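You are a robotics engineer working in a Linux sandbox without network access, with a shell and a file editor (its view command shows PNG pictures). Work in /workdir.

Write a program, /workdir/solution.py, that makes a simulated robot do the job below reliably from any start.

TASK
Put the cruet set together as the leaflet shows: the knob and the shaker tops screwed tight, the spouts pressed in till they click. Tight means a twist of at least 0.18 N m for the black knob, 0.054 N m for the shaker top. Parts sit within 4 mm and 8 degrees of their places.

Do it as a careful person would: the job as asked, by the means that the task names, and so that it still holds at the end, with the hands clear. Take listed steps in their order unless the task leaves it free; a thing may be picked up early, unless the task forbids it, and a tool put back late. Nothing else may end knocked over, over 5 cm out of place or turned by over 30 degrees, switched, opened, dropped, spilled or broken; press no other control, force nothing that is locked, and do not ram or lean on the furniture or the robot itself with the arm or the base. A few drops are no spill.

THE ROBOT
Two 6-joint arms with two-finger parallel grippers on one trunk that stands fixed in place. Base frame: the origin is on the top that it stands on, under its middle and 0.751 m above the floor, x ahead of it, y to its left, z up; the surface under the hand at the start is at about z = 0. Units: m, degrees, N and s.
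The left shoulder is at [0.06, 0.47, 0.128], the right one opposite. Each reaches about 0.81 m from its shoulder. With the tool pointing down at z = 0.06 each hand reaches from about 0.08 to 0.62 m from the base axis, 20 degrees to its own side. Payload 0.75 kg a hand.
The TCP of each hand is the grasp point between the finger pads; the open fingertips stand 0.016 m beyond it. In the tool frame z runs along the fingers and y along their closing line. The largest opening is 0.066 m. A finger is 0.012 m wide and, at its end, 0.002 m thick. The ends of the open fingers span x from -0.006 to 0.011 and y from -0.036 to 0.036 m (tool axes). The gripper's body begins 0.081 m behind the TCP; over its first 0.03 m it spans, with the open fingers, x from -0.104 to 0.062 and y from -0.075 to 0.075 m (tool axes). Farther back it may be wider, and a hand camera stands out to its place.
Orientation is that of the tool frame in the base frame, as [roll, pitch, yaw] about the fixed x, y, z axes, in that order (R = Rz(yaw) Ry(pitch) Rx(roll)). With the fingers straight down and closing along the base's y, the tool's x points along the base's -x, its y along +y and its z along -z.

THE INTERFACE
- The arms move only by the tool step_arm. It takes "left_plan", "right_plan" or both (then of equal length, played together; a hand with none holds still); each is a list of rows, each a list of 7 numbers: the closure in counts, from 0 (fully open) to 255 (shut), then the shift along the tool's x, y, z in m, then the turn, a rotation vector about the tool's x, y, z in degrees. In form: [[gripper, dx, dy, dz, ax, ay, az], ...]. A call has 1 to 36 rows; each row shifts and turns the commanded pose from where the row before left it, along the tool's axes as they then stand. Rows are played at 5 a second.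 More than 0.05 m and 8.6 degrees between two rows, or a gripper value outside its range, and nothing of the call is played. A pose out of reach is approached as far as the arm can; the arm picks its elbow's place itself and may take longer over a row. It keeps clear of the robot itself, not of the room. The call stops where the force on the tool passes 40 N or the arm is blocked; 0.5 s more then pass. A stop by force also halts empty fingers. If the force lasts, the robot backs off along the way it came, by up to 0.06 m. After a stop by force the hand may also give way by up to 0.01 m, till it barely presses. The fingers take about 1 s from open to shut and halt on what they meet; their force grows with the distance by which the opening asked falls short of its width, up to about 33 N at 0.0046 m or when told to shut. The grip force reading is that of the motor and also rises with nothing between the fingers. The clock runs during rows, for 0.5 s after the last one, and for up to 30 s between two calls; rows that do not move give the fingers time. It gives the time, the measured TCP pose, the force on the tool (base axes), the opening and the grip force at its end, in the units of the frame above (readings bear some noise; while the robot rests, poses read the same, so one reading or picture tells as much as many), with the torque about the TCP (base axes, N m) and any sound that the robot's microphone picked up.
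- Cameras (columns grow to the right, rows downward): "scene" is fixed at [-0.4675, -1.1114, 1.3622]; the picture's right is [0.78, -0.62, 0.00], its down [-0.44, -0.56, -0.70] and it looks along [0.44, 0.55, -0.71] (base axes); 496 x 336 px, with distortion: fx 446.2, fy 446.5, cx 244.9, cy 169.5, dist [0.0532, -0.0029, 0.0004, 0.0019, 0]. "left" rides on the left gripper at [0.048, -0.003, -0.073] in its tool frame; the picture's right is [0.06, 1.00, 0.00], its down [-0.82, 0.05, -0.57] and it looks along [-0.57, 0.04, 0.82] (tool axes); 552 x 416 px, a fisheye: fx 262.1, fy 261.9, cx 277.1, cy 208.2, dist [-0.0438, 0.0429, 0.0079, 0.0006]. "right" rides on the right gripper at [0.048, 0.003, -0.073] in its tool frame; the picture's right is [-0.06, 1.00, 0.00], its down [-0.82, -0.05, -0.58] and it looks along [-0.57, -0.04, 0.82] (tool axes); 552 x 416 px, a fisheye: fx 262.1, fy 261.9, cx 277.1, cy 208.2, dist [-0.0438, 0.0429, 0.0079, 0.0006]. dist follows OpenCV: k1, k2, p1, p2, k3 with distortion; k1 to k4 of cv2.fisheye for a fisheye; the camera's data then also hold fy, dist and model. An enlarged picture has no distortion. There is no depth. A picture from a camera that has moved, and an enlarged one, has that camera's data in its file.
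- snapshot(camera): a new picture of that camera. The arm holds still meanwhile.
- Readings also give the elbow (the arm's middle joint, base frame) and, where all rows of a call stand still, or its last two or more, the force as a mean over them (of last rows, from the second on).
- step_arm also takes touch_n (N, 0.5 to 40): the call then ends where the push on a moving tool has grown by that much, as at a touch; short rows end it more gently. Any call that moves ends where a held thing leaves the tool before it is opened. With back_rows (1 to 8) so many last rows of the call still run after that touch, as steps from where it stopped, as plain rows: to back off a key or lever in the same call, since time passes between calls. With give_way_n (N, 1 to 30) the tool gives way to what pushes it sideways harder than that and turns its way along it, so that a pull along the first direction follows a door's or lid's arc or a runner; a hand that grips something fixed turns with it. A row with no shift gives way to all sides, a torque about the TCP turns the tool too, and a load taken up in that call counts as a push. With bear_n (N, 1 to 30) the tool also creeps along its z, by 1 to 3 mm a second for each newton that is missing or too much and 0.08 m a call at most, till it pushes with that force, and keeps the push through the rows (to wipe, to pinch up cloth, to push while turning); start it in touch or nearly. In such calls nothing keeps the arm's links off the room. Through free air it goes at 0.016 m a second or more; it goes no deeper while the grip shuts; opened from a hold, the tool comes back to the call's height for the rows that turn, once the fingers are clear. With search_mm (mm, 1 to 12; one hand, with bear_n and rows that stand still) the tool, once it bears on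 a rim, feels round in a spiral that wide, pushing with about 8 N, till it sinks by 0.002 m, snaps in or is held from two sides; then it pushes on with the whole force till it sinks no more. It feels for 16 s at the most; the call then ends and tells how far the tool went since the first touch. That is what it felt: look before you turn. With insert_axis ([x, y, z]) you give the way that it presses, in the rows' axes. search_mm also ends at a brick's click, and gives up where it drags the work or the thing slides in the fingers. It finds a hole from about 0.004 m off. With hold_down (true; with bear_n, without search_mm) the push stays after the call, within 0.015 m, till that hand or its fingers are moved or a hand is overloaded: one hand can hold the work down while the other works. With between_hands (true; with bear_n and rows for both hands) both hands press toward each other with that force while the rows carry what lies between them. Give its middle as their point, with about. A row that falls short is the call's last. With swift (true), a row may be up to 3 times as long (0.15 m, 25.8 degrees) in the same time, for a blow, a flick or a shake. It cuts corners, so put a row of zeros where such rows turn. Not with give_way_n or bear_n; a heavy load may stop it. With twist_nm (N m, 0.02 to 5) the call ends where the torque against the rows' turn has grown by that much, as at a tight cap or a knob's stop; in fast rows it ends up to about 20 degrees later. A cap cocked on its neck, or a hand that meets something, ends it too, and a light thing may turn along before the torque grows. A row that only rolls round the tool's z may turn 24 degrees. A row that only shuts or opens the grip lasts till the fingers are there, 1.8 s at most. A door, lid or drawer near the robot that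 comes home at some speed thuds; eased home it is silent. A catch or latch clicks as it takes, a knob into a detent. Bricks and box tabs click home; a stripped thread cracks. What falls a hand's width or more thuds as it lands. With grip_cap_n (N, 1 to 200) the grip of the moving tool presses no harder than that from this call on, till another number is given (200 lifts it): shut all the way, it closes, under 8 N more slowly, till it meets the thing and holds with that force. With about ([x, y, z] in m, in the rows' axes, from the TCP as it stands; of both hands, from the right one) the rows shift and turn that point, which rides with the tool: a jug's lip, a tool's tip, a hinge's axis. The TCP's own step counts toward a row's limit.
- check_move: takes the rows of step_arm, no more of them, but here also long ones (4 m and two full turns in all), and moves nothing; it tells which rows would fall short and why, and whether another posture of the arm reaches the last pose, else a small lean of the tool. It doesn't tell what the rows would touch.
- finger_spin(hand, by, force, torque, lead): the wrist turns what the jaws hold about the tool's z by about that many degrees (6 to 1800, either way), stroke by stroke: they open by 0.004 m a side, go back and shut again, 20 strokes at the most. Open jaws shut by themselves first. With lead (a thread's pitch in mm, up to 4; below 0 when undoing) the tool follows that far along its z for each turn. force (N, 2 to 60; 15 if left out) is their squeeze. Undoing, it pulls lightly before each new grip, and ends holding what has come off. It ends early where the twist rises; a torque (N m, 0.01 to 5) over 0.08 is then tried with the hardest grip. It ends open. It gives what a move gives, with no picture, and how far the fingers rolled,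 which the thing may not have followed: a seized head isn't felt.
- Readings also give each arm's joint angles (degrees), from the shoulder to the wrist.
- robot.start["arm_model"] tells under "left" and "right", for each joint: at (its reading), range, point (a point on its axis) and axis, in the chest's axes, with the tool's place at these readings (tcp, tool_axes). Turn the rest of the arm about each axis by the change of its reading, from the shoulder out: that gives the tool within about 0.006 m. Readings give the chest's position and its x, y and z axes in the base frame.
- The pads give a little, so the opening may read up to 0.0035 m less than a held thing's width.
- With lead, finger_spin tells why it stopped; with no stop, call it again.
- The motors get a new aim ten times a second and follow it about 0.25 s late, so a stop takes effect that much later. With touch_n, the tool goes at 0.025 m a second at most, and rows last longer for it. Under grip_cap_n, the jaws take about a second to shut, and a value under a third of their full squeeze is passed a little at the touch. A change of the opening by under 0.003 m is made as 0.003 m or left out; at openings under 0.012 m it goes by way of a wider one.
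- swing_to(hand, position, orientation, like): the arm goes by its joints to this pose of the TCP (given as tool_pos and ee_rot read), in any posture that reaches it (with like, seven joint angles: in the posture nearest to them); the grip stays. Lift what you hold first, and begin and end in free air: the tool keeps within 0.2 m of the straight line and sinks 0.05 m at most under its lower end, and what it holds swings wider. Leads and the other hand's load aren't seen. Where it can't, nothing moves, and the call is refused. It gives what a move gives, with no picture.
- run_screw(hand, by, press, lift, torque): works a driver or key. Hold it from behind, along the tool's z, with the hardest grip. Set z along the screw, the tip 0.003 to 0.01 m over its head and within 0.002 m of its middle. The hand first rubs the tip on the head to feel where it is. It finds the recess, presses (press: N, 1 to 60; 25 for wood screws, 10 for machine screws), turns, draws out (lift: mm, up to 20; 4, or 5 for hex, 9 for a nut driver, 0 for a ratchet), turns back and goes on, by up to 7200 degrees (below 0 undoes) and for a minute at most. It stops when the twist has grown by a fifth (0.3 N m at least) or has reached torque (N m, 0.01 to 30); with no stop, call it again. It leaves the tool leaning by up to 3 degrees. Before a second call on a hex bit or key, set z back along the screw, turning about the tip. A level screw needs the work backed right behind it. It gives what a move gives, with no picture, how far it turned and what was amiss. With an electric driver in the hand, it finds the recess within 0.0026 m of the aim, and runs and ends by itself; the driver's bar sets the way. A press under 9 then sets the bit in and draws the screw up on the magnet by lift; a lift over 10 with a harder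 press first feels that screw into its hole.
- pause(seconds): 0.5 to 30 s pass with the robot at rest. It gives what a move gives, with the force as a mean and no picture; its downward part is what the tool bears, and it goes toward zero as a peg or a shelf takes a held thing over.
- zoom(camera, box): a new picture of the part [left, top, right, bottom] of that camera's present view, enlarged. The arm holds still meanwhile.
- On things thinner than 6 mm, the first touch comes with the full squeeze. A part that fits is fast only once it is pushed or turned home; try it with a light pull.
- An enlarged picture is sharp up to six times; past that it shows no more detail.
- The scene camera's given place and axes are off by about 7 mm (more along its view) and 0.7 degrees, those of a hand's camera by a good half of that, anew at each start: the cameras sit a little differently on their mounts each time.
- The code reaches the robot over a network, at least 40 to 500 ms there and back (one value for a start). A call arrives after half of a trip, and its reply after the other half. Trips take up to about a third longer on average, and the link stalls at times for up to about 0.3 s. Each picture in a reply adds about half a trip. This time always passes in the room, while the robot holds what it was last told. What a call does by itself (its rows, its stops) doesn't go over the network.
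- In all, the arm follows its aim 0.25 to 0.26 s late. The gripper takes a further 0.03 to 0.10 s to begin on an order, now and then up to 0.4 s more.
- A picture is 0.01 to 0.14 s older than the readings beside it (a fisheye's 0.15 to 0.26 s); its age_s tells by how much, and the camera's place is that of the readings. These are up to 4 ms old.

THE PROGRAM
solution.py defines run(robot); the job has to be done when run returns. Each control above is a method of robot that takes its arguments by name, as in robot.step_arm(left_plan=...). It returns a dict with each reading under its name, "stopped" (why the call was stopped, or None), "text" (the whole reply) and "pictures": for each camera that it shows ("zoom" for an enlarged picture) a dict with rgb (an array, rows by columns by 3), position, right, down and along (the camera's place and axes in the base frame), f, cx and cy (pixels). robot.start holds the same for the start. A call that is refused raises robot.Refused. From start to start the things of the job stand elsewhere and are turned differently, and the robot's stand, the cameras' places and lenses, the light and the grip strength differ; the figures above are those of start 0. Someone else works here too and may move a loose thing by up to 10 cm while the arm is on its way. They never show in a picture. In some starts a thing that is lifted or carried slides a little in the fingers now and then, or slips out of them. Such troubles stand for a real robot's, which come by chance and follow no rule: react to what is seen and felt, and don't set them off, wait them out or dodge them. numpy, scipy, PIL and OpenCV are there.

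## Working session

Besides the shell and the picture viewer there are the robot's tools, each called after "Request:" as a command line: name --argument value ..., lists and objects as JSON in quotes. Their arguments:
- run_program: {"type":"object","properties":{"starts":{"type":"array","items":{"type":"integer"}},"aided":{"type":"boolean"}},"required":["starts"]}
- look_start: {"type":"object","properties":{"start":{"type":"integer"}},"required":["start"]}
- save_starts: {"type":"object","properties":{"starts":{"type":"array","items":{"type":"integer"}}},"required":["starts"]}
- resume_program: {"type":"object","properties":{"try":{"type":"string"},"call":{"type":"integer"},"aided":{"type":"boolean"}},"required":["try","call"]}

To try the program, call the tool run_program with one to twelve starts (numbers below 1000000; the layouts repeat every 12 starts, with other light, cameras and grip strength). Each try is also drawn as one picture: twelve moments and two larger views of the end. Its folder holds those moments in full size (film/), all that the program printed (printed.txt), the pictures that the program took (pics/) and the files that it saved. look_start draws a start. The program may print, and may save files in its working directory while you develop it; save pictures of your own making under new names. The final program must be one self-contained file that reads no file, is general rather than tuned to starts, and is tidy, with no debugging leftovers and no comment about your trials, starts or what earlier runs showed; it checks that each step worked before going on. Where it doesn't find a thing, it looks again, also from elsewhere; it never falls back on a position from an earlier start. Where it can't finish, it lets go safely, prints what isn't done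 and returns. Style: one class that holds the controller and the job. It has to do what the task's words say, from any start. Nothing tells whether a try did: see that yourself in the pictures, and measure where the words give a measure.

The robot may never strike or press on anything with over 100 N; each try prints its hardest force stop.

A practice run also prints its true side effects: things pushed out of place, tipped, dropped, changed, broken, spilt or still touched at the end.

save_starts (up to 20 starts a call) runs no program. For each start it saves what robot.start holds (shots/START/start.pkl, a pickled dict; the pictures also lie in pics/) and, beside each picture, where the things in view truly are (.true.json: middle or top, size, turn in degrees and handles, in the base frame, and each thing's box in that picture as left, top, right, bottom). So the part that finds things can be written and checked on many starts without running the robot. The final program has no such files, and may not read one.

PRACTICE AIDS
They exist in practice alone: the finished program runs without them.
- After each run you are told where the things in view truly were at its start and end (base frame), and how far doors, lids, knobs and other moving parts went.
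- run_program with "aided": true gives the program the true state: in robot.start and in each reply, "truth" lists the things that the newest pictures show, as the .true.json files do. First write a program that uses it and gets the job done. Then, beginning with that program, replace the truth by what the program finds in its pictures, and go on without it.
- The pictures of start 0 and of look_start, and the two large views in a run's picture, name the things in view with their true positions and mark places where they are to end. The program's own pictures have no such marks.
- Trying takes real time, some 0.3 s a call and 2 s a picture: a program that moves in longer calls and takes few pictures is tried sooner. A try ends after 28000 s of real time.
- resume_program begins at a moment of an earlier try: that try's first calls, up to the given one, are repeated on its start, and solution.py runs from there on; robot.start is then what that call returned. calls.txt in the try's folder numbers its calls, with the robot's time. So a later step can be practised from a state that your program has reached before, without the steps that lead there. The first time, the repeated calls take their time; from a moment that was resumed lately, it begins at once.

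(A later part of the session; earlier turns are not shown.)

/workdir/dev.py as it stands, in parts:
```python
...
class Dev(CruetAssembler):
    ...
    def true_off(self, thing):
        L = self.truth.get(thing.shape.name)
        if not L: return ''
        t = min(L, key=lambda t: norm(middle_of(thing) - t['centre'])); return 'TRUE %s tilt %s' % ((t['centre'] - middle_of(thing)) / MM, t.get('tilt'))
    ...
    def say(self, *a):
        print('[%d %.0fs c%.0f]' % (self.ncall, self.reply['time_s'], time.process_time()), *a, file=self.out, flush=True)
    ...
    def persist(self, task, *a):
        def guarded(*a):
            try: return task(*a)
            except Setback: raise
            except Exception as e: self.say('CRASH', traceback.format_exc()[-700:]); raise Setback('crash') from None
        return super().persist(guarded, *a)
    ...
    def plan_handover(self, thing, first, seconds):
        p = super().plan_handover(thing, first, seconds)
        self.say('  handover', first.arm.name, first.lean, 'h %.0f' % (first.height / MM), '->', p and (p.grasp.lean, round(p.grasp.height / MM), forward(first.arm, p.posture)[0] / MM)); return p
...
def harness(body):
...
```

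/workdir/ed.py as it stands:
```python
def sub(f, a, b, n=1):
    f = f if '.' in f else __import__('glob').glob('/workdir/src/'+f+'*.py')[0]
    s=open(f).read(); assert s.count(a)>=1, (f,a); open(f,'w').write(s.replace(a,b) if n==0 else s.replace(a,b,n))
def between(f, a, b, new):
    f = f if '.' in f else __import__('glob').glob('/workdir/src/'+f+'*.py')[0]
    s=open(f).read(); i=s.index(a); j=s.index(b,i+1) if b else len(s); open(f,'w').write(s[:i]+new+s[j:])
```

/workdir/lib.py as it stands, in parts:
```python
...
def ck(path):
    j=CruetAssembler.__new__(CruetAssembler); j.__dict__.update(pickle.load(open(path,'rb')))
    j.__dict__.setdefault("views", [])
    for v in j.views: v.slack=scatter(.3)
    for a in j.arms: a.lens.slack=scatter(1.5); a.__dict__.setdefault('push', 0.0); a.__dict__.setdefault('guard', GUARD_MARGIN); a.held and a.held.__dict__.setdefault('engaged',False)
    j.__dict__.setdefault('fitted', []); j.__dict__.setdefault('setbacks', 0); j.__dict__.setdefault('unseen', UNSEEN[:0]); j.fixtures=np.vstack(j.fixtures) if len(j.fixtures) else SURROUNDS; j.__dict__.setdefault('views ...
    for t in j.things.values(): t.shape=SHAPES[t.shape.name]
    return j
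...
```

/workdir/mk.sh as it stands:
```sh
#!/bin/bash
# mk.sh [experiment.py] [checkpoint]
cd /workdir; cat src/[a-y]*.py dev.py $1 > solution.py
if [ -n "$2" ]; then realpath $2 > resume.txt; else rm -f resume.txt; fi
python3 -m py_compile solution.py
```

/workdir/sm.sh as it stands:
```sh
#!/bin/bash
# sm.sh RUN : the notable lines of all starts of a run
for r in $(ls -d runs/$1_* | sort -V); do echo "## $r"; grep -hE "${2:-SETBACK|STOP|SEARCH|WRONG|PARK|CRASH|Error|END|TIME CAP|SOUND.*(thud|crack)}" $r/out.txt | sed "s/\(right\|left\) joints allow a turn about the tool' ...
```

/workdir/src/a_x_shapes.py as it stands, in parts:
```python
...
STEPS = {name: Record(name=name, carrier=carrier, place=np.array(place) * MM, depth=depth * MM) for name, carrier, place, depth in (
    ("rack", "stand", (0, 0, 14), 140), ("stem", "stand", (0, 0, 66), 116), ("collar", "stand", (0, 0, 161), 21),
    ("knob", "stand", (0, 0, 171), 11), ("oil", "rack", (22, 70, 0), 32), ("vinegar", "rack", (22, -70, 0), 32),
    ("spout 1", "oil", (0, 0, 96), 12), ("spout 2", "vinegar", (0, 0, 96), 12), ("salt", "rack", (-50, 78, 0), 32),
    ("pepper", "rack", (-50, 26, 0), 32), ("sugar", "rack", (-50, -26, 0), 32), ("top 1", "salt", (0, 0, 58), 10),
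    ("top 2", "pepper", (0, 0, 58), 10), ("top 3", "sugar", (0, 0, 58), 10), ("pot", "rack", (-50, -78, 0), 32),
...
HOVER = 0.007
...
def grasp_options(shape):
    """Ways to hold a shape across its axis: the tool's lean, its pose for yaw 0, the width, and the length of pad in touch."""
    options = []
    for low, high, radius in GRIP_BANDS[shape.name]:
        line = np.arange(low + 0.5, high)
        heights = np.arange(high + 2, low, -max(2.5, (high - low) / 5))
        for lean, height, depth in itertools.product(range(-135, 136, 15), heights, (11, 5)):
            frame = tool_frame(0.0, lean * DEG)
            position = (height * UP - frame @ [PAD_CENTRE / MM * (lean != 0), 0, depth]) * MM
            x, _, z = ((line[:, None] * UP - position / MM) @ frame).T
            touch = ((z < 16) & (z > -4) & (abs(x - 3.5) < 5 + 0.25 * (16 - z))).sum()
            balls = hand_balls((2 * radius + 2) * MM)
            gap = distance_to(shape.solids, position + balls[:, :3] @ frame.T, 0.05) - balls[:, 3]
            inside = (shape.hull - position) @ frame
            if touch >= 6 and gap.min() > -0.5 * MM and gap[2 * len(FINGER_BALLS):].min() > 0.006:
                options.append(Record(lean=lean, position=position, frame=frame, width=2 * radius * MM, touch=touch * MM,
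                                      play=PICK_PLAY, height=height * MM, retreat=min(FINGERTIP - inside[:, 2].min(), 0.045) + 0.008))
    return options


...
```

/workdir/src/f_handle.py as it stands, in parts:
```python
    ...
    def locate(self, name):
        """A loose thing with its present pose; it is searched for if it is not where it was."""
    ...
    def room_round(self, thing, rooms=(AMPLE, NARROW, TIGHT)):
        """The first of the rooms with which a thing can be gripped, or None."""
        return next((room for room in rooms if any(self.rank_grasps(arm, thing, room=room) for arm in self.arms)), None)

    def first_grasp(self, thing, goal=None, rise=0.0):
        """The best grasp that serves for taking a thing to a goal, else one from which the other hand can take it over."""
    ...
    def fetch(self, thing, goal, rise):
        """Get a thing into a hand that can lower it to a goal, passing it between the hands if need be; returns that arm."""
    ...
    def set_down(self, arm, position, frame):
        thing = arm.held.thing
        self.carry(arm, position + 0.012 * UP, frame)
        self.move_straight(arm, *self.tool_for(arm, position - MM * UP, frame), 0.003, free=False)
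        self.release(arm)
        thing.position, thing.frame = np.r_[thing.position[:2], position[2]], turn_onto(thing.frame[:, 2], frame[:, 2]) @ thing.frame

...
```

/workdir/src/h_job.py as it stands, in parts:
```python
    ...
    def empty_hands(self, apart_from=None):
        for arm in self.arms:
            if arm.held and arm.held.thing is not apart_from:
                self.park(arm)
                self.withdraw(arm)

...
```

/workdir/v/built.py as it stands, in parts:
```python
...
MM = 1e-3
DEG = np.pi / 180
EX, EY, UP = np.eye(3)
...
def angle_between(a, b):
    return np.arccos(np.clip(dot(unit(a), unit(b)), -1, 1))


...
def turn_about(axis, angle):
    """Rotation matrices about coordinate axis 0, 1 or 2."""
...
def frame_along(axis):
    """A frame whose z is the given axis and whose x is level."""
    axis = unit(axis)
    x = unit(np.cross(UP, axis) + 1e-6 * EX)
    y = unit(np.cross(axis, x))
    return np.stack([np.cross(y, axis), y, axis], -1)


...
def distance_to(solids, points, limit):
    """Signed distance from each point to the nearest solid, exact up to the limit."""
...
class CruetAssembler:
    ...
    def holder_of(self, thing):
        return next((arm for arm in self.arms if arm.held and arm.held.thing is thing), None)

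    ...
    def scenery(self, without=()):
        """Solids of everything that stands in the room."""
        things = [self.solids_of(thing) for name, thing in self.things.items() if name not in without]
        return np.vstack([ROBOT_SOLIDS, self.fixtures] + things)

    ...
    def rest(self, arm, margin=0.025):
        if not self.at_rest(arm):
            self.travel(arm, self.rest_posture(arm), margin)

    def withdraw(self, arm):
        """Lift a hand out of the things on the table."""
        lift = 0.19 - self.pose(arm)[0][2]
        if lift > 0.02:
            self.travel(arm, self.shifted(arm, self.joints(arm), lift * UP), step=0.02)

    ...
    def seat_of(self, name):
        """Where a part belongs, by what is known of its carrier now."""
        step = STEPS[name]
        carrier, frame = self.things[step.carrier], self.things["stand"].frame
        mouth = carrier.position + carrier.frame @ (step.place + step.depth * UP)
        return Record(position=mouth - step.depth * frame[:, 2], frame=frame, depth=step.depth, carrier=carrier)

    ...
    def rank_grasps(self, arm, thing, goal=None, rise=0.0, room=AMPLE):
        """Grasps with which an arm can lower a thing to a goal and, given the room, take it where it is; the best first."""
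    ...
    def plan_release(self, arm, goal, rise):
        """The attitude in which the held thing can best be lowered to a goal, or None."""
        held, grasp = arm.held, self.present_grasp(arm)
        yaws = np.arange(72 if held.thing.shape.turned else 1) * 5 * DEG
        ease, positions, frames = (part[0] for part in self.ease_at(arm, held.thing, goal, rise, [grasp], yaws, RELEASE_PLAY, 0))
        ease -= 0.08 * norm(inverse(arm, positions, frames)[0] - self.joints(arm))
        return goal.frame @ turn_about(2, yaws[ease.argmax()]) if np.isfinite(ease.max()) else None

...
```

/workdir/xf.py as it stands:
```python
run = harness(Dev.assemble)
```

```bash
cd /workdir && cat > x2.py <<'E'
CAP = 1500
def put(self, name, spot, frame):
    def go():
        t = self.things.get(name); self.empty_hands(t)
        if not self.holder_of(t): t = self.locate(name)
        self.say('PUT', name, 'tilt now %.0f' % (angle_between(t.frame[:, 2], UP) / DEG), self.true_off(t))
        goal = Record(position=np.array(spot) - frame @ t.shape.middle * [1, 1, 0] - UP * (t.shape.hull @ frame[2]).min(), frame=frame)
        arm = self.fetch(t, goal, 0.02); self.set_down(arm, goal.position, self.plan_release(arm, goal, 0.02)); self.withdraw(arm)
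    self.persist(go)
def body(self):
    self.persist(self.survey)
    solids = self.scenery()[1:]
    def free(x, y):
        P = np.array([(x + a, y + b, 0.0) for a in np.arange(-.05, .051, .01) for b in np.arange(-.08, .081, .01)])
        return P[np.argmax(distance_to(solids, P + .01 * UP, .1))]
    down = np.diag([1., -1, -1])
    for name in ('top 3', 'lid'):
        p = free(.12, .15); put(self, name, p, down); put(self, name, free(.12, -.12), np.eye(3))
        t = self.locate(name); self.say('RESULT', name, self.true_off(t))
    old = copy.copy(self.things['pepper'])
    put(self, 'pepper', (.66, -.70, 0), frame_along([.4, 1, 0]))
    for a in self.arms: self.rest(a)
    self.things['pepper'] = old
    put(self, 'pepper', old.position * [1, 1, 0] + .01 * UP, np.eye(3))
    t = self.locate('pepper'); self.say('RESULT', self.true_off(t))
run = harness(body)
E
./mk.sh x2.py
```

```text
(no output)
```

Request:
run_program --starts '[38]' --aided true

```text
start 38: the program ran to its end; ended at 1072 s after 500 calls; force stops 0; side effects: none; picture: runs/050_start38/film.png
truly, at the start (base frame, m): cruet stand middle [0.31, -0.005, 0.091], turned -91.0 degrees; holed rack middle [0.376, 0.29, 0.036], turned -90.0 degrees; wooden stem middle [0.274, 0.39, 0.058], turned -90.0 degrees; white collar middle [0.269, 0.325, 0.015], turned -90.0 degrees; oil bottle middle [0.429, -0.174, 0.064], turned -40.0 degrees; vinegar bottle middle [0.374, -0.46, 0.022], turned 4.0 degrees; salt caster middle [0.442, -0.348, 0.044], turned 52.0 degrees; pepper caster middle [0.309, -0.27, 0.044], turned -90.0 degrees; sugar caster middle [0.309, -0.345, 0.044], turned -90.0 degrees; mustard pot middle [0.343, -0.174, 0.033], turned 115.0 degrees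; blue liner middle [0.245, 0.178, 0.037], turned 74.0 degrees; mustard lid middle [0.169, 0.148, 0.009], turned 55.0 degrees; mustard dipper middle [0.219, -0.34, 0.05], turned -90.0 degrees; black knob middle [0.269, 0.26, 0.027], turned -90.0 degrees; pouring spout middle [0.257, -0.276, 0.022], turned 69.0 degrees; pouring spout middle [0.142, -0.349, 0.012], turned 161.0 degrees
truly, at the end (base frame, m): cruet stand middle [0.31, -0.005, 0.091], turned -91.0 degrees; holed rack middle [0.376, 0.29, 0.036], turned -90.0 degrees; wooden stem middle [0.274, 0.39, 0.058], turned -90.0 degrees; white collar middle [0.269, 0.325, 0.015], turned -90.0 degrees; oil bottle middle [0.429, -0.174, 0.064], turned -40.0 degrees; vinegar bottle middle [0.374, -0.46, 0.022], turned 4.0 degrees; salt caster middle [0.442, -0.348, 0.044], turned 52.0 degrees; pepper caster middle [0.309, -0.27, 0.044], turned -90.0 degrees; sugar caster middle [0.309, -0.345, 0.044], turned -90.0 degrees; mustard pot middle [0.343, -0.174, 0.033], turned 115.0 degrees; blue liner middle [0.245, 0.178, 0.037], turned 74.0 degrees; mustard lid middle [0.216, 0.315, 0.018], turned 75.0 degrees; mustard dipper middle [0.219, -0.34, 0.05], turned -90.0 degrees; black knob middle [0.269, 0.26, 0.027], turned -90.0 degrees; pouring spout middle [0.257, -0.276, 0.022], turned 69.0 degrees; pouring spout middle [0.142, -0.349, 0.012], turned 161.0 degrees
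Setback: the lid cannot be put in place as it was held
Setback: the lid cannot be put in place as it was held
Setback: the lid cannot be put in place as it was held
Setback: the lid cannot be put in place as it was held
Setback: the lid cannot be put in place as it was held
Setback: the lid cannot be put in place as it was held
```

```bash
cd /workdir; ./sm.sh 050 'PUT|RESULT|SETBACK|STOP|SEARCH|STOCK|CRASH|END|pick|TIME|SLID|handover.*-> \(' 170 60
```

```text
## runs/050_start38
[109 267s c88] STOCK missing ['pepper'] rack 52, stand 50, collar 61, oil 46, vinegar 43, stem 42, pot 41, dipper 37, lid 35, liner 34, knob 27, salt 19, sugar 13, top 1 
[109 267s c88] SEARCH ['pepper']
[132 321s c98] STOCK missing [] pepper 26
[136 328s c99] PUT top 3 tilt now 0 
[136 328s c100]   handover left 0 h 10 -> (-120, 2, array([283.6,  42.4, 205.1]))
[136 328s c100] pick top 3 left lean 0 h 10 touch 8 merit 1.51 at [181.8 245.   11.3] z [ -0.  -0. -10.]
[144 343s c100]   handover left 0 h 10 -> (-120, 2, array([212.9,  40.8, 167.7]))
[169 402s c104] PUT top 3 tilt now 180 
[169 402s c104]   handover left -120 h 5 -> (-15, 10, array([183.7, -66.4, 191.4]))
[169 402s c104] pick top 3 left lean -120 h 5 touch 11 merit 0.33 at [ 72.8 121.5  17.9] z [ 8.3 -2.4 -5. ]
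[178 419s c105]   handover left -120 h 5 -> (-15, 10, array([180.5, 174.6, 170.9]))
[203 477s c108] RESULT top 3 
[207 485s c109] PUT lid tilt now 7 TRUE [ 1.5 -1.3 -1.1] tilt 8
[207 485s c110] pick lid left lean 0 h 10 touch 8 merit 1.65 at [168.3 149.8   2.2] z [ 1.   0.7 -9.9]
[221 507s c111] SETBACK the lid cannot be put in place as it was held @ fetch
[229 526s c113] PUT lid tilt now 0 TRUE [ 3.2 -1.5 -1.7] tilt 0
[229 526s c113] pick lid left lean 0 h 12 touch 8 merit 1.74 at [211.8 363.5  11.7] z [  0.  -0. -10.]
[237 539s c114]   handover left 0 h 12 -> (-90, 10, array([223.1, 107.1, 198.3]))
[250 570s c115]   handover right -90 h 10 -> (15, 17, array([177.4, 156.7, 156.4]))
[269 612s c117] SETBACK the lid cannot be put in place as it was held @ fetch
[276 624s c119] PUT lid tilt now 0 TRUE [ 2.2 -2.4 -1.5] tilt 0
[276 624s c119] pick lid left lean 45 h 17 touch 7 merit 2.17 at [210.8 295.4  11.5] z [ 6.7  2.2 -7.1]
[290 644s c120] SETBACK the lid cannot be put in place as it was held @ fetch
[297 657s c121] PUT lid tilt now 0 TRUE [ 2.5 -2.8 -1.6] tilt 0
[297 657s c122] pick lid left lean 15 h 12 touch 8 merit 2.53 at [210.5 338.8  11.6] z [ 0.9  2.4 -9.7]
[305 668s c123]   handover left 15 h 12 -> (-105, 10, array([375.6,  74.2, 221.5]))
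[318 694s c124]   handover right -105 h 10 -> (15, 17, array([219.2, 146.5, 144.4]))
[330 723s c125]   handover left 15 h 17 -> (-120, 12, array([271.8,  49.8, 163.6]))
[342 751s c127]   handover right -120 h 12 -> (15, 17, array([256.1,  38.6, 183.9]))
[360 786s c128] SETBACK the lid cannot be put in place as it was held @ fetch
[367 799s c129] PUT lid tilt now 0 TRUE [ 2.6 -1.3 -1.6] tilt 0
[367 799s c130] pick lid left lean -30 h 17 touch 8 merit 1.92 at [216.4 298.3  11.6] z [-4.9  0.9 -8.7]
[375 815s c131]   handover left -30 h 17 -> (105, 12, array([260.1, 140. , 165.2]))
[387 837s c132]   handover right 105 h 12 -> (-15, 17, array([315.8, 142.8, 154.9]))
[399 858s c133]   handover left -15 h 17 -> (-90, 10, array([176.7, 115.3, 187. ]))
[411 887s c134]   handover right -90 h 10 -> (15, 12, array([191.2,  96.7, 148.4]))
[430 930s c136] SETBACK the lid cannot be put in place as it was held @ fetch
[437 943s c137] PUT lid tilt now 0 TRUE [ 3.2 -1.9 -1.5] tilt 0
[437 943s c137] pick lid left lean -30 h 14 touch 6 merit 2.37 at [209.8 301.9  11.5] z [-4.9  1.1 -8.7]
[445 957s c138]   handover left -30 h 14 -> (105, 12, array([220.6,  62. , 182. ]))
[457 981s c139]   handover right 105 h 12 -> (0, 17, array([276.8, -78.7, 153.9]))
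[469 1007s c141]   handover left 0 h 17 -> (90, 17, array([402.1, -34.1, 178.7]))
[481 1033s c142]   handover right 90 h 17 -> (0, 17, array([365.2,  85.4, 184.9]))
[500 1072s c143] SETBACK the lid cannot be put in place as it was held @ fetch
[500 1072s c143] CRASH Traceback (most recent call last):
[500 1072s c143] END fitted 0 
```

```bash
cd /workdir && sed -n '/^def ck/,/^def [a-z]/p' lib.py | head -20; sed -n '/^SHAPES = /,/flat_shape("stand"/p' src/a_x_shapes.py | cut -c1-175; grep -n -B1 -A6 '^def spun\|^def swept_balls' src/a_x_shapes.py | cut -c1-150; ls runs/045_start35/ck* | tr '\n' ' ' | sed 's,runs/045_start35/,,g'
```

```text
def ck(path):
    j=CruetAssembler.__new__(CruetAssembler); j.__dict__.update(pickle.load(open(path,'rb')))
    j.__dict__.setdefault("views", [])
    for v in j.views: v.slack=scatter(.3)
    for a in j.arms: a.lens.slack=scatter(1.5); a.__dict__.setdefault('push', 0.0); a.__dict__.setdefault('guard', GUARD_MARGIN); a.held and a.held.__dict__.setdefault('engaged',False)
    j.__dict__.setdefault('fitted', []); j.__dict__.setdefault('setbacks', 0); j.__dict__.setdefault('unseen', UNSEEN[:0]); j.fixtures=np.vstack(j.fixtures) if len(j.fixtures) else SURROUNDS; j.__dict__.setdefault('views', [])
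    for t in j.things.values(): t.shape=SHAPES[t.shape.name]
    return j
def survey_ck(s): return ck(f'/workdir/sv/{s}.pkl')
SHAPES = {shape.name: shape for shape in (
    flat_shape("stand", "wood",
306-
307:def spun(grasp, yaw):
308-    """A grasp turned round the thing's axis."""
309-    spin = turn_about(2, yaw)
310-    return Record(**{**vars(grasp), "position": spin @ grasp.position, "frame": spin @ grasp.frame})
311-
312-
313:def swept_balls(grasp, play):
314-    """Balls, in the thing's frame, of a hand that shuts on it or opens and backs away."""
315-    balls = np.vstack([hand_balls(grasp.width)] + [hand_balls(grasp.width + 2 * play) - [0, 0, back, 0] for back in (0, 0.015, 0.04)])
316-    balls[:, :3] = grasp.position + balls[:, :3] @ grasp.frame.T
317-    return balls
318-
319-
ck_0071_survey.pkl ck_0096_stand.pkl ck_0144_rack.pkl ck_0187_stem.pkl ck_0218_collar.pkl ck_0366_knob.pkl ck_0400_oil.pkl ck_0436_vinegar.pkl ck_0475_spout1.pkl ck_0510_spout2.pkl ck_0553_salt.pkl ck_0588_pepper.pkl ck_0626_sugar.pkl ck_0713_top1.pkl ck_0804_top2.pkl ck_0889_top3.pkl ck_0922_pot.pkl ck_0974_liner.pkl ck_1012_lid.pkl ck_1057_dipper.pkl ck_1063_end.pkl 
```

```bash
cd /workdir && grep -n 'turned_shape(' -A1 src/a_x_shapes.py | grep -v '^--' | cut -c1-185 | sed -n '3,40p'; cat > t_att.py <<'E'
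from lib import *
import glob, time, sys
cks = sorted(glob.glob('runs/045_start35/ck_*')); names = list(STEPS)
for k, name in enumerate(names):
    if name not in (sys.argv[1:] or ('stem','collar','knob','vinegar','spout 2','sugar','top 3','pot','liner','lid','dipper')): continue
    j = ck(cks[k + 1]); t = j.things[name]; res = []; t0 = time.time()
    for label, tilts in (('down', [180]), ('side', [90])):
        r = ''
        for i, spot in enumerate(((.12, .1), (.12, -.2), (.3, .5), (.52, -.42))):
            t.frame = turn_about(2, i * 1.3) @ turn_about(0, tilts[0] * DEG)
            t.position = np.r_[spot, 0] - t.frame @ t.shape.middle * [1, 1, 0] - UP * (t.shape.hull @ t.frame[2]).min()
            seat = j.seat_of(name); rise = seat.depth + HOVER; room = j.room_round(t)
            if not room: r += 'X'; continue
            if any(j.rank_grasps(a, t, seat, rise, room=room) for a in j.arms): r += 'd'; continue
            g = j.first_grasp(t, seat, rise)
            r += 'h' if j.plan_handover(t, g, j.rank_grasps(g.arm.other, t, seat, rise, room=None)[:24]) else '?'
        res.append(label + ' ' + r)
    print(name, res, '%.0fs' % (time.time() - t0), flush=True)
E
python3 t_att.py
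```

```text
110:    return turned_shape(name, [(tint, 0, 35), (tint, 58, 108)], [(0, 0), (20, 0), (22, 2), (22, 73), (21.3, 76.5), (12.2, 93.2), (12.2, 107),
111-                                        (11.2, 108), (8.4, 108), (8.4, 100)],
116:    return turned_shape(name, [(tint, 0, 36), (tint, 54, 68)], [(0, 0), (16, 0), (18, 2), (18, 56), (17.3, 57.6), (15.5, 58.3), (13.4, 58.3),
117-                                        (13.4, 68), (0, 68)], [(0, 58, 18), (58, 68, 13.4)], 3.0, 0.06)
121:    return turned_shape(name, tint, [(4.6, 3), (4.6, 0), (radius, 0), (radius, height), (4.6, height), (4.6, height - 3)],
122-                        [(0, height, radius)], spacing, 0.02)
155:    turned_shape("knob", "black", [(4, 4), (4, 0), (12, 0), (12, 10.3), (17, 14.3), (17, 29), (15.5, 32.5), (12, 34), (0, 34)],
156-                 [(0, 12, 12), (12, 30, 17), (30, 34, 17, 13)], 2.5, 0.03),
159:    turned_shape("spout", [("cork", 0, 11.9), ("metal", 12, 48)],
160-                 [(0, 0), (6.6, 0), (8.1, 3), (8.1, 12), (12.5, 12), (12.5, 22.5), (12, 23), (4.5, 23), (2.7, 48), (0, 48)],
165:    turned_shape("top", [("metal", 12, 19)], [(0, 12), (14, 12), (14, 0), (17, 0), (17, 12.6), (15.9, 14.8), (13.9, 15.7), (8.5, 17.8), (0, 18.4)],
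166-                 [(0, 14, 17), (14, 18, 16, 8)], 2.2, 0.015),
167:    turned_shape("pot", "yellow", [(0, 0), (17, 0), (18, 1), (18, 46), (14.5, 46), (14.5, 36)], [(0, 46, 18)], 2.8, 0.04),
168:    turned_shape("liner", "blue", [(0, 0), (13, 0), (14, 1), (14, 54), (11, 54), (11, 44)], [(0, 54, 14)], 2.8, 0.02),
169:    turned_shape("lid", "yellow", [(4.2, 4), (4.2, 0), (9.1, 0), (10.1, 1.8), (10.1, 7), (16, 7), (16, 14.2), (15.4, 15.4),
170-                                      (14.1, 16), (4.2, 16), (4.2, 12)], [(0, 7, 10.1), (7, 16, 16)], 2.2, 0.01),
171:    turned_shape("dipper", [("scarlet", 26, 44)], [(0, 0), (2, 0), (3.5, 3), (3.5, 26), (7.5, 26), (7.5, 40.8), (6.5, 43), (4.3, 44), (0, 44)],
172-                 [(0, 26, 3.5), (26, 44, 7.5)], 1.8, 0.005),
stem ['down hhhh', 'side dddd'] 4s
collar ['down hhhh', 'side dddd'] 4s
knob ['down hhhh', 'side dddd'] 5s
vinegar ['down hhhh', 'side dddd'] 8s
spout 2 ['down hhhh', 'side dddd'] 9s
sugar ['down hhhh', 'side hddd'] 6s
top 3 ['down hhhh', 'side dddd'] 5s
pot ['down hhhh', 'side hdhd'] 5s
liner ['down hhhh', 'side hdhd'] 5s
lid ['down hhhh', 'side dddd'] 4s
dipper ['down hhhh', 'side dd?d'] 7s
```

```bash
cd /workdir && python3 - <<'E'
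from ed import *
sub('a_x','range(-135, 136, 15)','range(-165, 181, 15)')
sub('a_x','PAD_CENTRE / MM * (lean != 0)','PAD_CENTRE / MM * (lean % 180 != 0)')
E
sed -i "s/for name in ('top 3', 'lid')/for name in ('lid',)/" x2.py; ./mk.sh x2.py; python3 t_att.py lid 'top 3' knob pot
```

```text
knob ['down hhhh', 'side dddd'] 7s
top 3 ['down hhhh', 'side dddd'] 7s
pot ['down hhhh', 'side hdhd'] 8s
lid ['down hhhh', 'side dddd'] 5s
```

Request:
run_program --starts '[39]' --aided true

```text
start 39: the program ran to its end; ended at 649 s after 267 calls; force stops 0; side effects: none; picture: runs/051_start39/film.png
truly, at the start (base frame, m): cruet stand middle [0.277, -0.002, 0.091], turned -177.0 degrees; holed rack middle [0.376, 0.29, 0.036], turned -90.0 degrees; wooden stem middle [0.274, 0.39, 0.058], turned -90.0 degrees; white collar middle [0.261, 0.338, 0.015], turned 42.0 degrees; oil bottle middle [0.344, -0.281, 0.064], turned -106.0 degrees; vinegar bottle middle [0.399, -0.345, 0.064], turned -90.0 degrees; salt caster middle [0.33, -0.18, 0.044], turned -137.0 degrees; pepper caster middle [0.432, -0.258, 0.044], turned 63.0 degrees; sugar caster middle [0.131, -0.326, 0.018], turned -92.0 degrees; mustard pot middle [0.337, -0.36, 0.033], turned -9.0 degrees; blue liner middle [0.272, 0.204, 0.037], turned -39.0 degrees; mustard lid middle [0.21, 0.163, 0.018], turned 120.0 degrees; mustard dipper middle [0.219, -0.34, 0.05], turned -90.0 degrees; black knob middle [0.269, 0.26, 0.027], turned -90.0 degrees; pouring spout middle [0.169, -0.244, 0.013], turned -130.0 degrees; pouring spout middle [0.252, -0.21, 0.022], turned 87.0 degrees
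truly, at the end (base frame, m): cruet stand middle [0.277, -0.002, 0.091], turned -177.0 degrees; holed rack middle [0.376, 0.29, 0.036], turned -90.0 degrees; wooden stem middle [0.274, 0.39, 0.058], turned -90.0 degrees; white collar middle [0.261, 0.338, 0.015], turned 42.0 degrees; oil bottle middle [0.344, -0.281, 0.064], turned -106.0 degrees; vinegar bottle middle [0.399, -0.345, 0.064], turned -90.0 degrees; salt caster middle [0.33, -0.18, 0.044], turned -137.0 degrees; pepper caster middle [0.431, -0.257, 0.044], turned 63.0 degrees; sugar caster middle [0.131, -0.326, 0.018], turned -92.0 degrees; mustard pot middle [0.337, -0.36, 0.033], turned -9.0 degrees; blue liner middle [0.272, 0.204, 0.037], turned -39.0 degrees; mustard lid middle [0.064, -0.173, 0.008], turned 91.0 degrees; mustard dipper middle [0.219, -0.34, 0.05], turned -90.0 degrees; black knob middle [0.269, 0.26, 0.027], turned -90.0 degrees; pouring spout middle [0.169, -0.244, 0.013], turned -130.0 degrees; pouring spout middle [0.25, -0.209, 0.022], turned 162.0 degrees
```

```bash
cd /workdir; ./sm.sh 051 'PUT|RESULT|SETBACK|STOP|SEARCH|STOCK|CRASH|END|pick|TIME|SLID' 150 40
```

```text
## runs/051_start39
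[63 170s c56] STOCK missing [] stand 58, rack 56, collar 67, stem 60, sugar 60, lid 59, salt 55, liner 49, pot 48, oil 47, dipper 41, knob 37, vinegar
[67 177s c57] PUT lid tilt now 0 TRUE [-1.9 -2.4  0.5] tilt 0
[67 177s c58] pick lid left lean 0 h 12 touch 8 merit 1.64 at [211.9 165.4   9.5] z [  0.  -0. -10.]
[103 262s c62] PUT lid tilt now 180 TRUE [-3.2 -0.4 -0.1] tilt 180
[103 262s c63] pick lid left lean 165 h 10 touch 8 merit -1.67 at [ 71.2 140.4  16.1] z [ 2.3  1.1 -9.7]
[136 330s c66] RESULT lid TRUE [-7.1 -1.4 -0. ] tilt 0
[140 339s c68] PUT pepper tilt now 0 TRUE [-7.8 -6.3 -0. ] tilt 0
[140 339s c68] pick pepper right lean 60 h 46 touch 14 merit 1.81 at [ 439.8 -251.7   10. ] z [ 5.1 -7.  -5. ]
[161 388s c71] SEARCH ['pepper']
[187 450s c94] STOCK missing ['pepper'] 
[225 555s c122] STOCK missing ['pepper'] 
[246 612s c134] STOCK missing [] pepper 32
[246 612s c134] PUT pepper tilt now 90 TRUE [-15.3  -8.9  -0.2] tilt 90
[246 612s c134] pick pepper right lean 60 h 46 touch 14 merit 1.26 at [ 649.4 -730.    18. ] z [ 2.3 -6.1 -7.5]
[267 648s c136] RESULT TRUE [-7.9 -6.  -0. ] tilt 0
[267 648s c136] END fitted 0 
```

```bash
cd /workdir && ./mk.sh xf.py && ls resume.txt 2>&1
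```

```text
ls: cannot access 'resume.txt': No such file or directory
```

Request:
run_program --starts '[40,41,42,43,44,45]' --aided true

```text
start 40: the program ran to its end; ended at 2686 s after 1196 calls; force stops 0; side effects: none; picture: runs/052_start40/film.png
truly, at the start (base frame, m): cruet stand middle [0.286, 0.013, 0.091], turned 90.0 degrees; holed rack middle [0.376, 0.29, 0.036], turned -90.0 degrees; wooden stem middle [0.274, 0.39, 0.058], turned -90.0 degrees; white collar middle [0.269, 0.325, 0.015], turned -90.0 degrees; oil bottle middle [0.416, -0.091, 0.022], turned -179.0 degrees; vinegar bottle middle [0.39, -0.459, 0.022], turned -2.0 degrees; salt caster middle [0.315, -0.171, 0.044], turned -46.0 degrees; pepper caster middle [0.309, -0.27, 0.044], turned -90.0 degrees; sugar caster middle [0.278, -0.352, 0.044], turned 51.0 degrees; mustard pot middle [0.337, -0.325, 0.033], turned -178.0 degrees; blue liner middle [0.25, 0.207, 0.037], turned 77.0 degrees; mustard lid middle [0.171, 0.145, 0.009], turned 139.0 degrees; mustard dipper middle [0.219, -0.34, 0.05], turned -90.0 degrees; black knob middle [0.269, 0.26, 0.027], turned -90.0 degrees; pouring spout middle [0.181, -0.246, 0.022], turned 82.0 degrees; pouring spout middle [0.117, -0.288, 0.012], turned -179.0 degrees
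truly, at the end (base frame, m): cruet stand middle [0.258, -0.01, 0.091], turned -97.0 degrees; holed rack middle [0.258, -0.01, 0.04], turned -97.0 degrees; wooden stem middle [0.27, -0.011, 0.113], turned 82.0 degrees; white collar middle [0.27, -0.011, 0.166], turned 171.0 degrees; oil bottle middle [0.302, 0.056, 0.068], turned -16.0 degrees; vinegar bottle middle [0.284, -0.084, 0.068], turned 80.0 degrees; salt caster middle [0.23, 0.072, 0.048], turned 149.0 degrees; pepper caster middle [0.223, 0.022, 0.048], turned 119.0 degrees; sugar caster middle [0.217, -0.03, 0.048], turned 159.0 degrees; mustard pot middle [0.21, -0.083, 0.037], turned -82.0 degrees; blue liner middle [0.21, -0.084, 0.047], turned 19.0 degrees; mustard lid middle [0.21, -0.085, 0.075], turned 118.0 degrees; mustard dipper middle [0.21, -0.085, 0.079], turned 180.0 degrees; black knob middle [0.27, -0.011, 0.188], turned 178.0 degrees; pouring spout middle [0.302, 0.056, 0.134], turned -162.0 degrees; pouring spout middle [0.284, -0.084, 0.134], turned -98.0 degrees
Setback: the right arm was stopped: stopped in row 6 (right hand): the held thing left the tool; the commanded pose is now the measured one
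Setback: the left arm was stopped: stopped in row 8 (left hand): the held thing left the tool; the commanded pose is now the measured one
Setback: the pot is not where it was

start 41: the program ran to its end; ended at 849 s after 388 calls; force stops 3, the hardest at 52 N; side effects: none; picture: runs/052_start41/film.png
truly, at the start (base frame, m): cruet stand middle [0.227, -0.022, 0.091], turned -169.0 degrees; holed rack middle [0.376, 0.29, 0.036], turned -90.0 degrees; wooden stem middle [0.274, 0.39, 0.058], turned -90.0 degrees; white collar middle [0.237, 0.431, 0.012], turned 90.0 degrees; oil bottle middle [0.445, -0.17, 0.064], turned 165.0 degrees; vinegar bottle middle [0.536, -0.397, 0.022], turned -117.0 degrees; salt caster middle [0.292, -0.195, 0.044], turned -110.0 degrees; pepper caster middle [0.309, -0.27, 0.044], turned -90.0 degrees; sugar caster middle [0.141, -0.275, 0.034], turned -10.0 degrees; mustard pot middle [0.369, -0.335, 0.033], turned -15.0 degrees; blue liner middle [0.211, 0.112, 0.014], turned 0.0 degrees; mustard lid middle [0.192, 0.199, 0.018], turned 73.0 degrees; mustard dipper middle [0.219, -0.34, 0.05], turned -90.0 degrees; black knob middle [0.269, 0.26, 0.027], turned -90.0 degrees; pouring spout middle [0.26, -0.358, 0.022], turned -10.0 degrees; pouring spout middle [0.16, -0.344, 0.011], turned 143.0 degrees
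truly, at the end (base frame, m): cruet stand middle [0.362, -0.345, 0.106], turned -154.0 degrees; holed rack middle [0.357, -0.345, 0.055], turned -154.0 degrees; wooden stem middle [0.369, -0.356, 0.128], turned -127.0 degrees; white collar middle [0.373, -0.356, 0.181], turned -81.0 degrees; oil bottle middle [0.482, -0.189, 0.022], turned 138.0 degrees; vinegar bottle middle [0.535, -0.406, 0.022], turned -117.0 degrees; salt caster middle [0.23, -0.413, 0.044], turned -149.0 degrees; pepper caster middle [0.245, -0.471, 0.018], turned -2.0 degrees; sugar caster middle [0.141, -0.275, 0.034], turned -10.0 degrees; mustard pot middle [0.358, -0.477, 0.018], turned -2.0 degrees; blue liner middle [0.58, -0.593, 0.014], turned -49.0 degrees; mustard lid middle [0.192, 0.199, 0.018], turned 73.0 degrees; mustard dipper middle [0.197, -0.376, 0.05], turned -93.0 degrees; black knob middle [0.375, -0.356, 0.21], turned 79.0 degrees; pouring spout middle [0.211, -0.442, 0.016], turned -109.0 degrees; pouring spout middle [0.132, -0.371, 0.012], turned 58.0 degrees
Setback: there is no room to turn the knob
Setback: there is no room to turn the knob
Setback: there is no room to turn the knob
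Setback: the knob cannot be seen over its place
Setback: the knob cannot be seen over its place
Setback: the knob cannot be seen over its place
Giving up (too many setbacks). Not in place: knob, oil, vinegar, spout 1, spout 2, salt, pepper, sugar, top 1, top 2, top 3, pot, liner, lid, dipper.
Setback: the right arm was stopped: stopped in row 18 (right hand): the force on the tool passed its limit at 48 N (the readings are from after the stop); the commanded pose is now the measured one
Setback: the right arm was stopped: stopped in row 6 (right hand): the force on the tool passed its limit at 52 N (the readings are from after the stop); the commanded pose is now the measured one
Setback: the right arm was stopped: stopped in row 5 (right hand): the force on the tool passed its limit at 48 N (the readings are from after the stop); the commanded pose is now the measured one

start 42: the program ran to its end; ended at 2431 s after 1167 calls; force stops 0; side effects: none; picture: runs/052_start42/film.png
truly, at the start (base frame, m): cruet stand middle [0.309, 0.0, 0.091], turned -90.0 degrees; holed rack middle [0.376, 0.29, 0.036], turned -90.0 degrees; wooden stem middle [0.274, 0.39, 0.058], turned -90.0 degrees; white collar middle [0.258, 0.282, 0.015], turned -91.0 degrees; oil bottle middle [0.434, -0.207, 0.064], turned 3.0 degrees; vinegar bottle middle [0.437, -0.372, 0.064], turned -140.0 degrees; salt caster middle [0.287, -0.2, 0.044], turned -105.0 degrees; pepper caster middle [0.345, -0.254, 0.044], turned 169.0 degrees; sugar caster middle [0.303, -0.339, 0.044], turned -94.0 degrees; mustard pot middle [0.399, -0.271, 0.033], turned -94.0 degrees; blue liner middle [0.274, 0.19, 0.037], turned -90.0 degrees; mustard lid middle [0.185, 0.204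, 0.018], turned -39.0 degrees; mustard dipper middle [0.214, -0.327, 0.05], turned -94.0 degrees; black knob middle [0.173, 0.121, 0.017], turned -8.0 degrees; pouring spout middle [0.136, -0.262, 0.012], turned 11.0 degrees; pouring spout middle [0.249, -0.324, 0.022], turned 76.0 degrees
truly, at the end (base frame, m): cruet stand middle [0.275, 0.027, 0.091], turned -92.0 degrees; holed rack middle [0.276, 0.027, 0.04], turned -91.0 degrees; wooden stem middle [0.287, 0.026, 0.113], turned -78.0 degrees; white collar middle [0.287, 0.026, 0.166], turned -172.0 degrees; oil bottle middle [0.313, 0.097, 0.068], turned 36.0 degrees; vinegar bottle middle [0.308, -0.044, 0.068], turned -39.0 degrees; salt caster middle [0.241, 0.106, 0.048], turned 79.0 degrees; pepper caster middle [0.238, 0.055, 0.048], turned 44.0 degrees; sugar caster middle [0.236, 0.004, 0.048], turned -64.0 degrees; mustard pot middle [0.236, -0.049, 0.037], turned -4.0 degrees; blue liner middle [0.236, -0.048, 0.046], turned -139.0 degrees; mustard lid middle [0.236, -0.048, 0.074], turned -33.0 degrees; mustard dipper middle [0.236, -0.05, 0.078], turned -167.0 degrees; black knob middle [0.287, 0.027, 0.188], turned -40.0 degrees; pouring spout middle [0.308, -0.044, 0.134], turned -35.0 degrees; shaker top middle [0.241, 0.106, 0.081], turned -43.0 degrees

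start 43: the program ran to its end; ended at 2761 s after 1193 calls; force stops 0; side effects: none; picture: runs/052_start43/film.png
truly, at the start (base frame, m): cruet stand middle [0.352, -0.019, 0.091], turned -177.0 degrees; holed rack middle [0.376, 0.29, 0.036], turned -90.0 degrees; wooden stem middle [0.274, 0.39, 0.058], turned -90.0 degrees; white collar middle [0.28, 0.316, 0.015], turned -1.0 degrees; oil bottle middle [0.43, -0.182, 0.064], turned -113.0 degrees; vinegar bottle middle [0.343, -0.459, 0.022], turned -4.0 degrees; salt caster middle [0.422, -0.32, 0.044], turned 110.0 degrees; pepper caster middle [0.303, -0.258, 0.044], turned -88.0 degrees; sugar caster middle [0.271, -0.325, 0.044], turned -63.0 degrees; mustard pot middle [0.425, -0.256, 0.033], turned -171.0 degrees; blue liner middle [0.274, 0.19, 0.037], turned -90.0 degrees; mustard lid middle [0.18, 0.187, 0.018], turned -71.0 degrees; mustard dipper middle [0.219, -0.34, 0.05], turned -90.0 degrees; black knob middle [0.269, 0.26, 0.027], turned -90.0 degrees; pouring spout middle [0.219, -0.2, 0.038], turned -90.0 degrees; pouring spout middle [0.161, -0.247, 0.016], turned -90.0 degrees
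truly, at the end (base frame, m): cruet stand middle [0.257, 0.007, 0.091], turned -100.0 degrees; holed rack middle [0.256, 0.008, 0.04], turned -100.0 degrees; wooden stem middle [0.269, 0.005, 0.113], turned -19.0 degrees; white collar middle [0.269, 0.005, 0.166], turned 11.0 degrees; oil bottle middle [0.303, 0.07, 0.068], turned -102.0 degrees; vinegar bottle middle [0.279, -0.068, 0.068], turned 95.0 degrees; salt caster middle [0.231, 0.092, 0.048], turned 86.0 degrees; pepper caster middle [0.223, 0.041, 0.048], turned -164.0 degrees; sugar caster middle [0.214, -0.01, 0.048], turned -156.0 degrees; mustard pot middle [0.205, -0.062, 0.037], turned -100.0 degrees; blue liner middle [0.205, -0.061, 0.046], turned -130.0 degrees; mustard lid middle [0.204, -0.062, 0.074], turned -85.0 degrees; mustard dipper middle [0.203, -0.062, 0.078], turned 21.0 degrees; black knob middle [0.269, 0.005, 0.188], turned -89.0 degrees; pouring spout middle [0.279, -0.068, 0.134], turned -89.0 degrees; pouring spout middle [0.303, 0.07, 0.134], turned -28.0 degrees
Setback: the knob does not sit in its place

start 44: the program ran to its end; ended at 2773 s after 1359 calls; force stops 0; side effects: none; picture: runs/052_start44/film.png
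truly, at the start (base frame, m): cruet stand middle [0.325, -0.028, 0.091], turned 3.0 degrees; holed rack middle [0.376, 0.29, 0.036], turned -90.0 degrees; wooden stem middle [0.274, 0.39, 0.058], turned -90.0 degrees; white collar middle [0.269, 0.325, 0.015], turned -90.0 degrees; oil bottle middle [0.437, -0.18, 0.064], turned -179.0 degrees; vinegar bottle middle [0.427, -0.347, 0.064], turned 121.0 degrees; salt caster middle [0.336, -0.126, 0.03], turned 169.0 degrees; pepper caster middle [0.323, -0.259, 0.044], turned -37.0 degrees; sugar caster middle [0.315, -0.316, 0.044], turned -92.0 degrees; mustard pot middle [0.399, -0.27, 0.033], turned -90.0 degrees; blue liner middle [0.234, 0.169, 0.037], turned 18.0 degrees; mustard lid middle [0.187, 0.157, 0.018], turned 178.0 degrees; mustard dipper middle [0.219, -0.34, 0.05], turned -90.0 degrees; black knob middle [0.269, 0.26, 0.027], turned -90.0 degrees; pouring spout middle [0.257, -0.267, 0.022], turned 108.0 degrees; pouring spout middle [0.182, -0.286, 0.022], turned -110.0 degrees
truly, at the end (base frame, m): cruet stand middle [0.257, 0.015, 0.091], turned -94.0 degrees; holed rack middle [0.257, 0.015, 0.04], turned -94.0 degrees; wooden stem middle [0.268, 0.014, 0.113], turned 154.0 degrees; white collar middle [0.268, 0.014, 0.166], turned -36.0 degrees; oil bottle middle [0.295, 0.084, 0.068], turned -159.0 degrees; vinegar bottle middle [0.287, -0.058, 0.068], turned -146.0 degrees; salt caster middle [0.223, 0.097, 0.048], turned -40.0 degrees; pepper caster middle [0.219, 0.045, 0.048], turned -133.0 degrees; sugar caster middle [0.216, -0.008, 0.048], turned 129.0 degrees; mustard pot middle [0.214, -0.06, 0.037], turned 18.0 degrees; blue liner middle [0.214, -0.06, 0.046], turned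 -50.0 degrees; mustard lid middle [0.213, -0.06, 0.074], turned 155.0 degrees; mustard dipper middle [0.213, -0.061, 0.078], turned -175.0 degrees; black knob middle [0.269, 0.014, 0.188], turned 172.0 degrees; pouring spout middle [0.287, -0.058, 0.134], turned 122.0 degrees; pouring spout middle [0.295, 0.084, 0.134], turned 131.0 degrees
Setback: the stand is out of reach of its place as it is held
Setback: the stand cannot be put in place as it was held
Setback: the rack does not go into its place
Setback: the lid does not sit in its place

start 45: the program ran to its end; ended at 2494 s after 1205 calls; force stops 1, the hardest at 46 N; side effects: none; picture: runs/052_start45/film.png
truly, at the start (base frame, m): cruet stand middle [0.335, 0.006, 0.091], turned 167.0 degrees; holed rack middle [0.376, 0.29, 0.036], turned -90.0 degrees; wooden stem middle [0.274, 0.39, 0.058], turned -90.0 degrees; white collar middle [0.269, 0.325, 0.015], turned -90.0 degrees; oil bottle middle [0.396, -0.234, 0.064], turned -36.0 degrees; vinegar bottle middle [0.425, -0.309, 0.064], turned 22.0 degrees; salt caster middle [0.298, -0.438, 0.018], turned -1.0 degrees; pepper caster middle [0.399, -0.384, 0.044], turned 30.0 degrees; sugar caster middle [0.304, -0.303, 0.044], turned 95.0 degrees; mustard pot middle [0.464, -0.143, 0.027], turned 25.0 degrees; blue liner middle [0.233, 0.183, 0.037], turned 18.0 degrees; mustard lid middle [0.17, 0.205, 0.013], turned 52.0 degrees; mustard dipper middle [0.219, -0.34, 0.05], turned -90.0 degrees; black knob middle [0.269, 0.26, 0.027], turned -90.0 degrees; pouring spout middle [0.257, -0.217, 0.022], turned -138.0 degrees; pouring spout middle [0.171, -0.339, 0.013], turned -139.0 degrees
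truly, at the end (base frame, m): cruet stand middle [0.253, -0.022, 0.091], turned -102.0 degrees; holed rack middle [0.253, -0.022, 0.04], turned -102.0 degrees; wooden stem middle [0.264, -0.024, 0.113], turned 133.0 degrees; white collar middle [0.265, -0.024, 0.166], turned -68.0 degrees; oil bottle middle [0.302, 0.041, 0.068], turned -21.0 degrees; vinegar bottle middle [0.272, -0.098, 0.068], turned 58.0 degrees; salt caster middle [0.232, 0.062, 0.048], turned 106.0 degrees; pepper caster middle [0.22, 0.012, 0.048], turned 142.0 degrees; sugar caster middle [0.209, -0.041, 0.048], turned -171.0 degrees; mustard pot middle [0.2, -0.091, 0.037], turned 23.0 degrees; blue liner middle [0.2, -0.092, 0.046], turned -19.0 degrees; mustard lid middle [0.199, -0.093, 0.074], turned 150.0 degrees; mustard dipper middle [0.199, -0.093, 0.078], turned 28.0 degrees; black knob middle [0.265, -0.024, 0.188], turned 165.0 degrees; pouring spout middle [0.272, -0.098, 0.134], turned -168.0 degrees; pouring spout middle [0.302, 0.041, 0.134], turned -165.0 degrees
Setback: the right arm was stopped: stopped in row 2 (right hand): the force on the tool passed its limit at 46 N (the readings are from after the stop); the commanded pose is now the measured one
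Setback: the liner was not gripped properly
Setback: the liner was not gripped properly
```

```bash
cd /workdir; ./sm.sh 052 'SETBACK|SEARCH|WRONG|PARK|CRASH|Error|END|TIME CAP|SLID|SOUND.*(thud|crack)' 170 16
```

```text
## runs/052_start40
[104 288s c63]   SLID rack [ 0.4 -0.5 -0.2] [ 0.1 -0.1  4.7] TRUE [ 5.  -1.3  0.2] tilt 1
[487 1114s c109] SETBACK the right arm was stopped: stopped in row 6 (right hand): the held thing left the tool; the commanded pose is now the measured one @ fit_part>lin
[500 1142s c112] SEARCH ['spout 2']
[679 1549s c145] SETBACK the left arm was stopped: stopped in row 8 (left hand): the held thing left the tool; the commanded pose is now the measured one @ fit_part>line_
[692 1573s c147] SEARCH ['top 1']
[997 2244s c181] SETBACK the pot is not where it was @ fit_part>fetch>pick>pick>reach_for>look_again
[1010 2274s c184] SEARCH ['pot']
[1164 2618s c211]   SLID dipper [ 5.4  3.5 -2.8] [  8.7 -15.9  -0. ] TRUE [-2.5 -3.6  2.6] tilt 1
[1166 2625s c211]   SLID dipper [-2.   4.5  3.9] [14.1  7.7  0.1] TRUE [2.9 0.4 1.1] tilt 19
[1196 2685s c214] END fitted 18 top 2 [7, 52, 0] t0; top 3 [13, 103, 0] t0
## runs/052_start41
[76 192s c52] PARK liner
[122 297s c64]   SLID rack [-0.5 -2.  -0.1] [-0.1 -0.   4.4] TRUE [-4.3 -0.8 -0.1] tilt 0
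[254 558s c82] SETBACK there is no room to turn the knob @ fit_part>screw_tight>plan_strokes>plan_strokes
[264 583s c85] SETBACK there is no room to turn the knob @ fit_part>screw_tight>plan_strokes>plan_strokes
[272 601s c87] SETBACK there is no room to turn the knob @ fit_part>screw_tight>plan_strokes>plan_strokes
[302 662s c92] SETBACK the knob cannot be seen over its place @ fit_part>line_up>sight_in
[316 697s c97] SEARCH ['set']
[347 764s c108] SETBACK the knob cannot be seen over its place @ fit_part>line_up>sight_in
[370 813s c113] SETBACK the knob cannot be seen over its place @ fit_part>line_up>sight_in
[372 816s c113] PARK knob
[373 821s c113] SETBACK the right arm was stopped: stopped in row 18 (right hand): the force on the tool passed its limit at 48 N (the readings are from after the stop); 
[375 824s c113] PARK knob
[377 827s c114] SETBACK the right arm was stopped: stopped in row 6 (right hand): the force on the tool passed its limit at 52 N (the readings are from after the stop); t
[379 831s c114] PARK knob
[381 833s c114] SETBACK the right arm was stopped: stopped in row 5 (right hand): the force on the tool passed its limit at 48 N (the readings are from after the stop); t
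[388 849s c114] END fitted 3 rack [-5, 0, 0] t4; stem [2, 0, -1] t4; collar [6, 0, 0] t4
## runs/052_start42
[127 320s c106] SEARCH ['pepper', 'pot']
[200 508s c147] PARK knob
[1167 2431s c545] END fitted 18 top 1 [-52, 275, -62] t0; top 2 [-50, 327, -62] t0; top 3 [-48, 379, -62] t0
## runs/052_start43
[75 221s c72] SEARCH ['pepper']
[450 1097s c167] SETBACK the knob does not sit in its place @ fit_part
[1046 2441s c471]   SLID pot [-0.1 -0.4 -3.1] [ 0.   0.2 -0.1] TRUE [-6.8 -6.1  0.7] tilt 1
[1193 2761s c493] END fitted 18 top 2 [-10, -49, 0] t0; dipper [-3, 1, 1] t0
## runs/052_start44
[87 210s c65] PARK salt
[109 270s c71]   SLID stand [ 13.  -11.5   0.7] [ 0.8  0.2 87.4] TRUE [ 3.4  0.7 -4.1] tilt 7
[109 270s c71] SETBACK the stand is out of reach of its place as it is held @ place_stand>set_down>carry
[110 274s c71] PARK stand
[113 280s c71] SETBACK the stand cannot be put in place as it was held @ place_stand>fetch
[176 430s c85] SETBACK the rack does not go into its place @ fit_part>feed
[519 1099s c120] SEARCH ['spout 1']
[667 1472s c173]   SLID spout 2 [-0.3 -1.5 -0.7] [-2.6  1.6 -0.2] TRUE [-0.5  1.   2.6] tilt 36
[1284 2632s c235] SETBACK the lid does not sit in its place @ fit_part
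[1323 2699s c242]   SLID dipper [ 5.8  3.4 -3.2] [  8.1 -16.1  -0.1] TRUE [-7.5 -6.   3.8] tilt 0
[1325 2705s c242]   SLID dipper [-1.7  3.5 11.2] [10.   6.1  0.1] TRUE [-2.9 -0.1 -5.4] tilt 21
[1359 2773s c245] END fitted 18 
## runs/052_start45
[100 274s c72]   SLID stand [ 5.2  9.2 -0.8] [ -0.2  -1.3 -52.6] TRUE [-2.3 -0.3 -2.3] tilt 1
[182 450s c89]   SLID stem [ 0.5  0.2 -4.1] [0.1 0.1 0. ] TRUE [-2.2 -1.4  0.1] tilt 0
[1063 2201s c180] SETBACK the right arm was stopped: stopped in row 2 (right hand): the force on the tool passed its limit at 46 N (the readings are from after the stop);
[1085 2252s c184] SETBACK the liner was not gripped properly @ fit_part>press_in>press_in>grip
[1100 2290s c187] SETBACK the liner was not gripped properly @ fit_part>press_in>press_in>grip
[1143 2368s c194]   SLID lid [ 1.2  0.4 -0.2] [ -6.9 -25.7   0.1] TRUE [-3.3 -0.3  0.3] tilt 51
[1179 2439s c200]   SLID dipper [-0.2  0.5  1.5] [ 1.3 -3.1  0. ] TRUE [-1.4  0.1 -1.9] tilt 0
[1205 2494s c202] END fitted 18 lid [-1, -3, 1] t1; dipper [-1, -3, 1] t1
```

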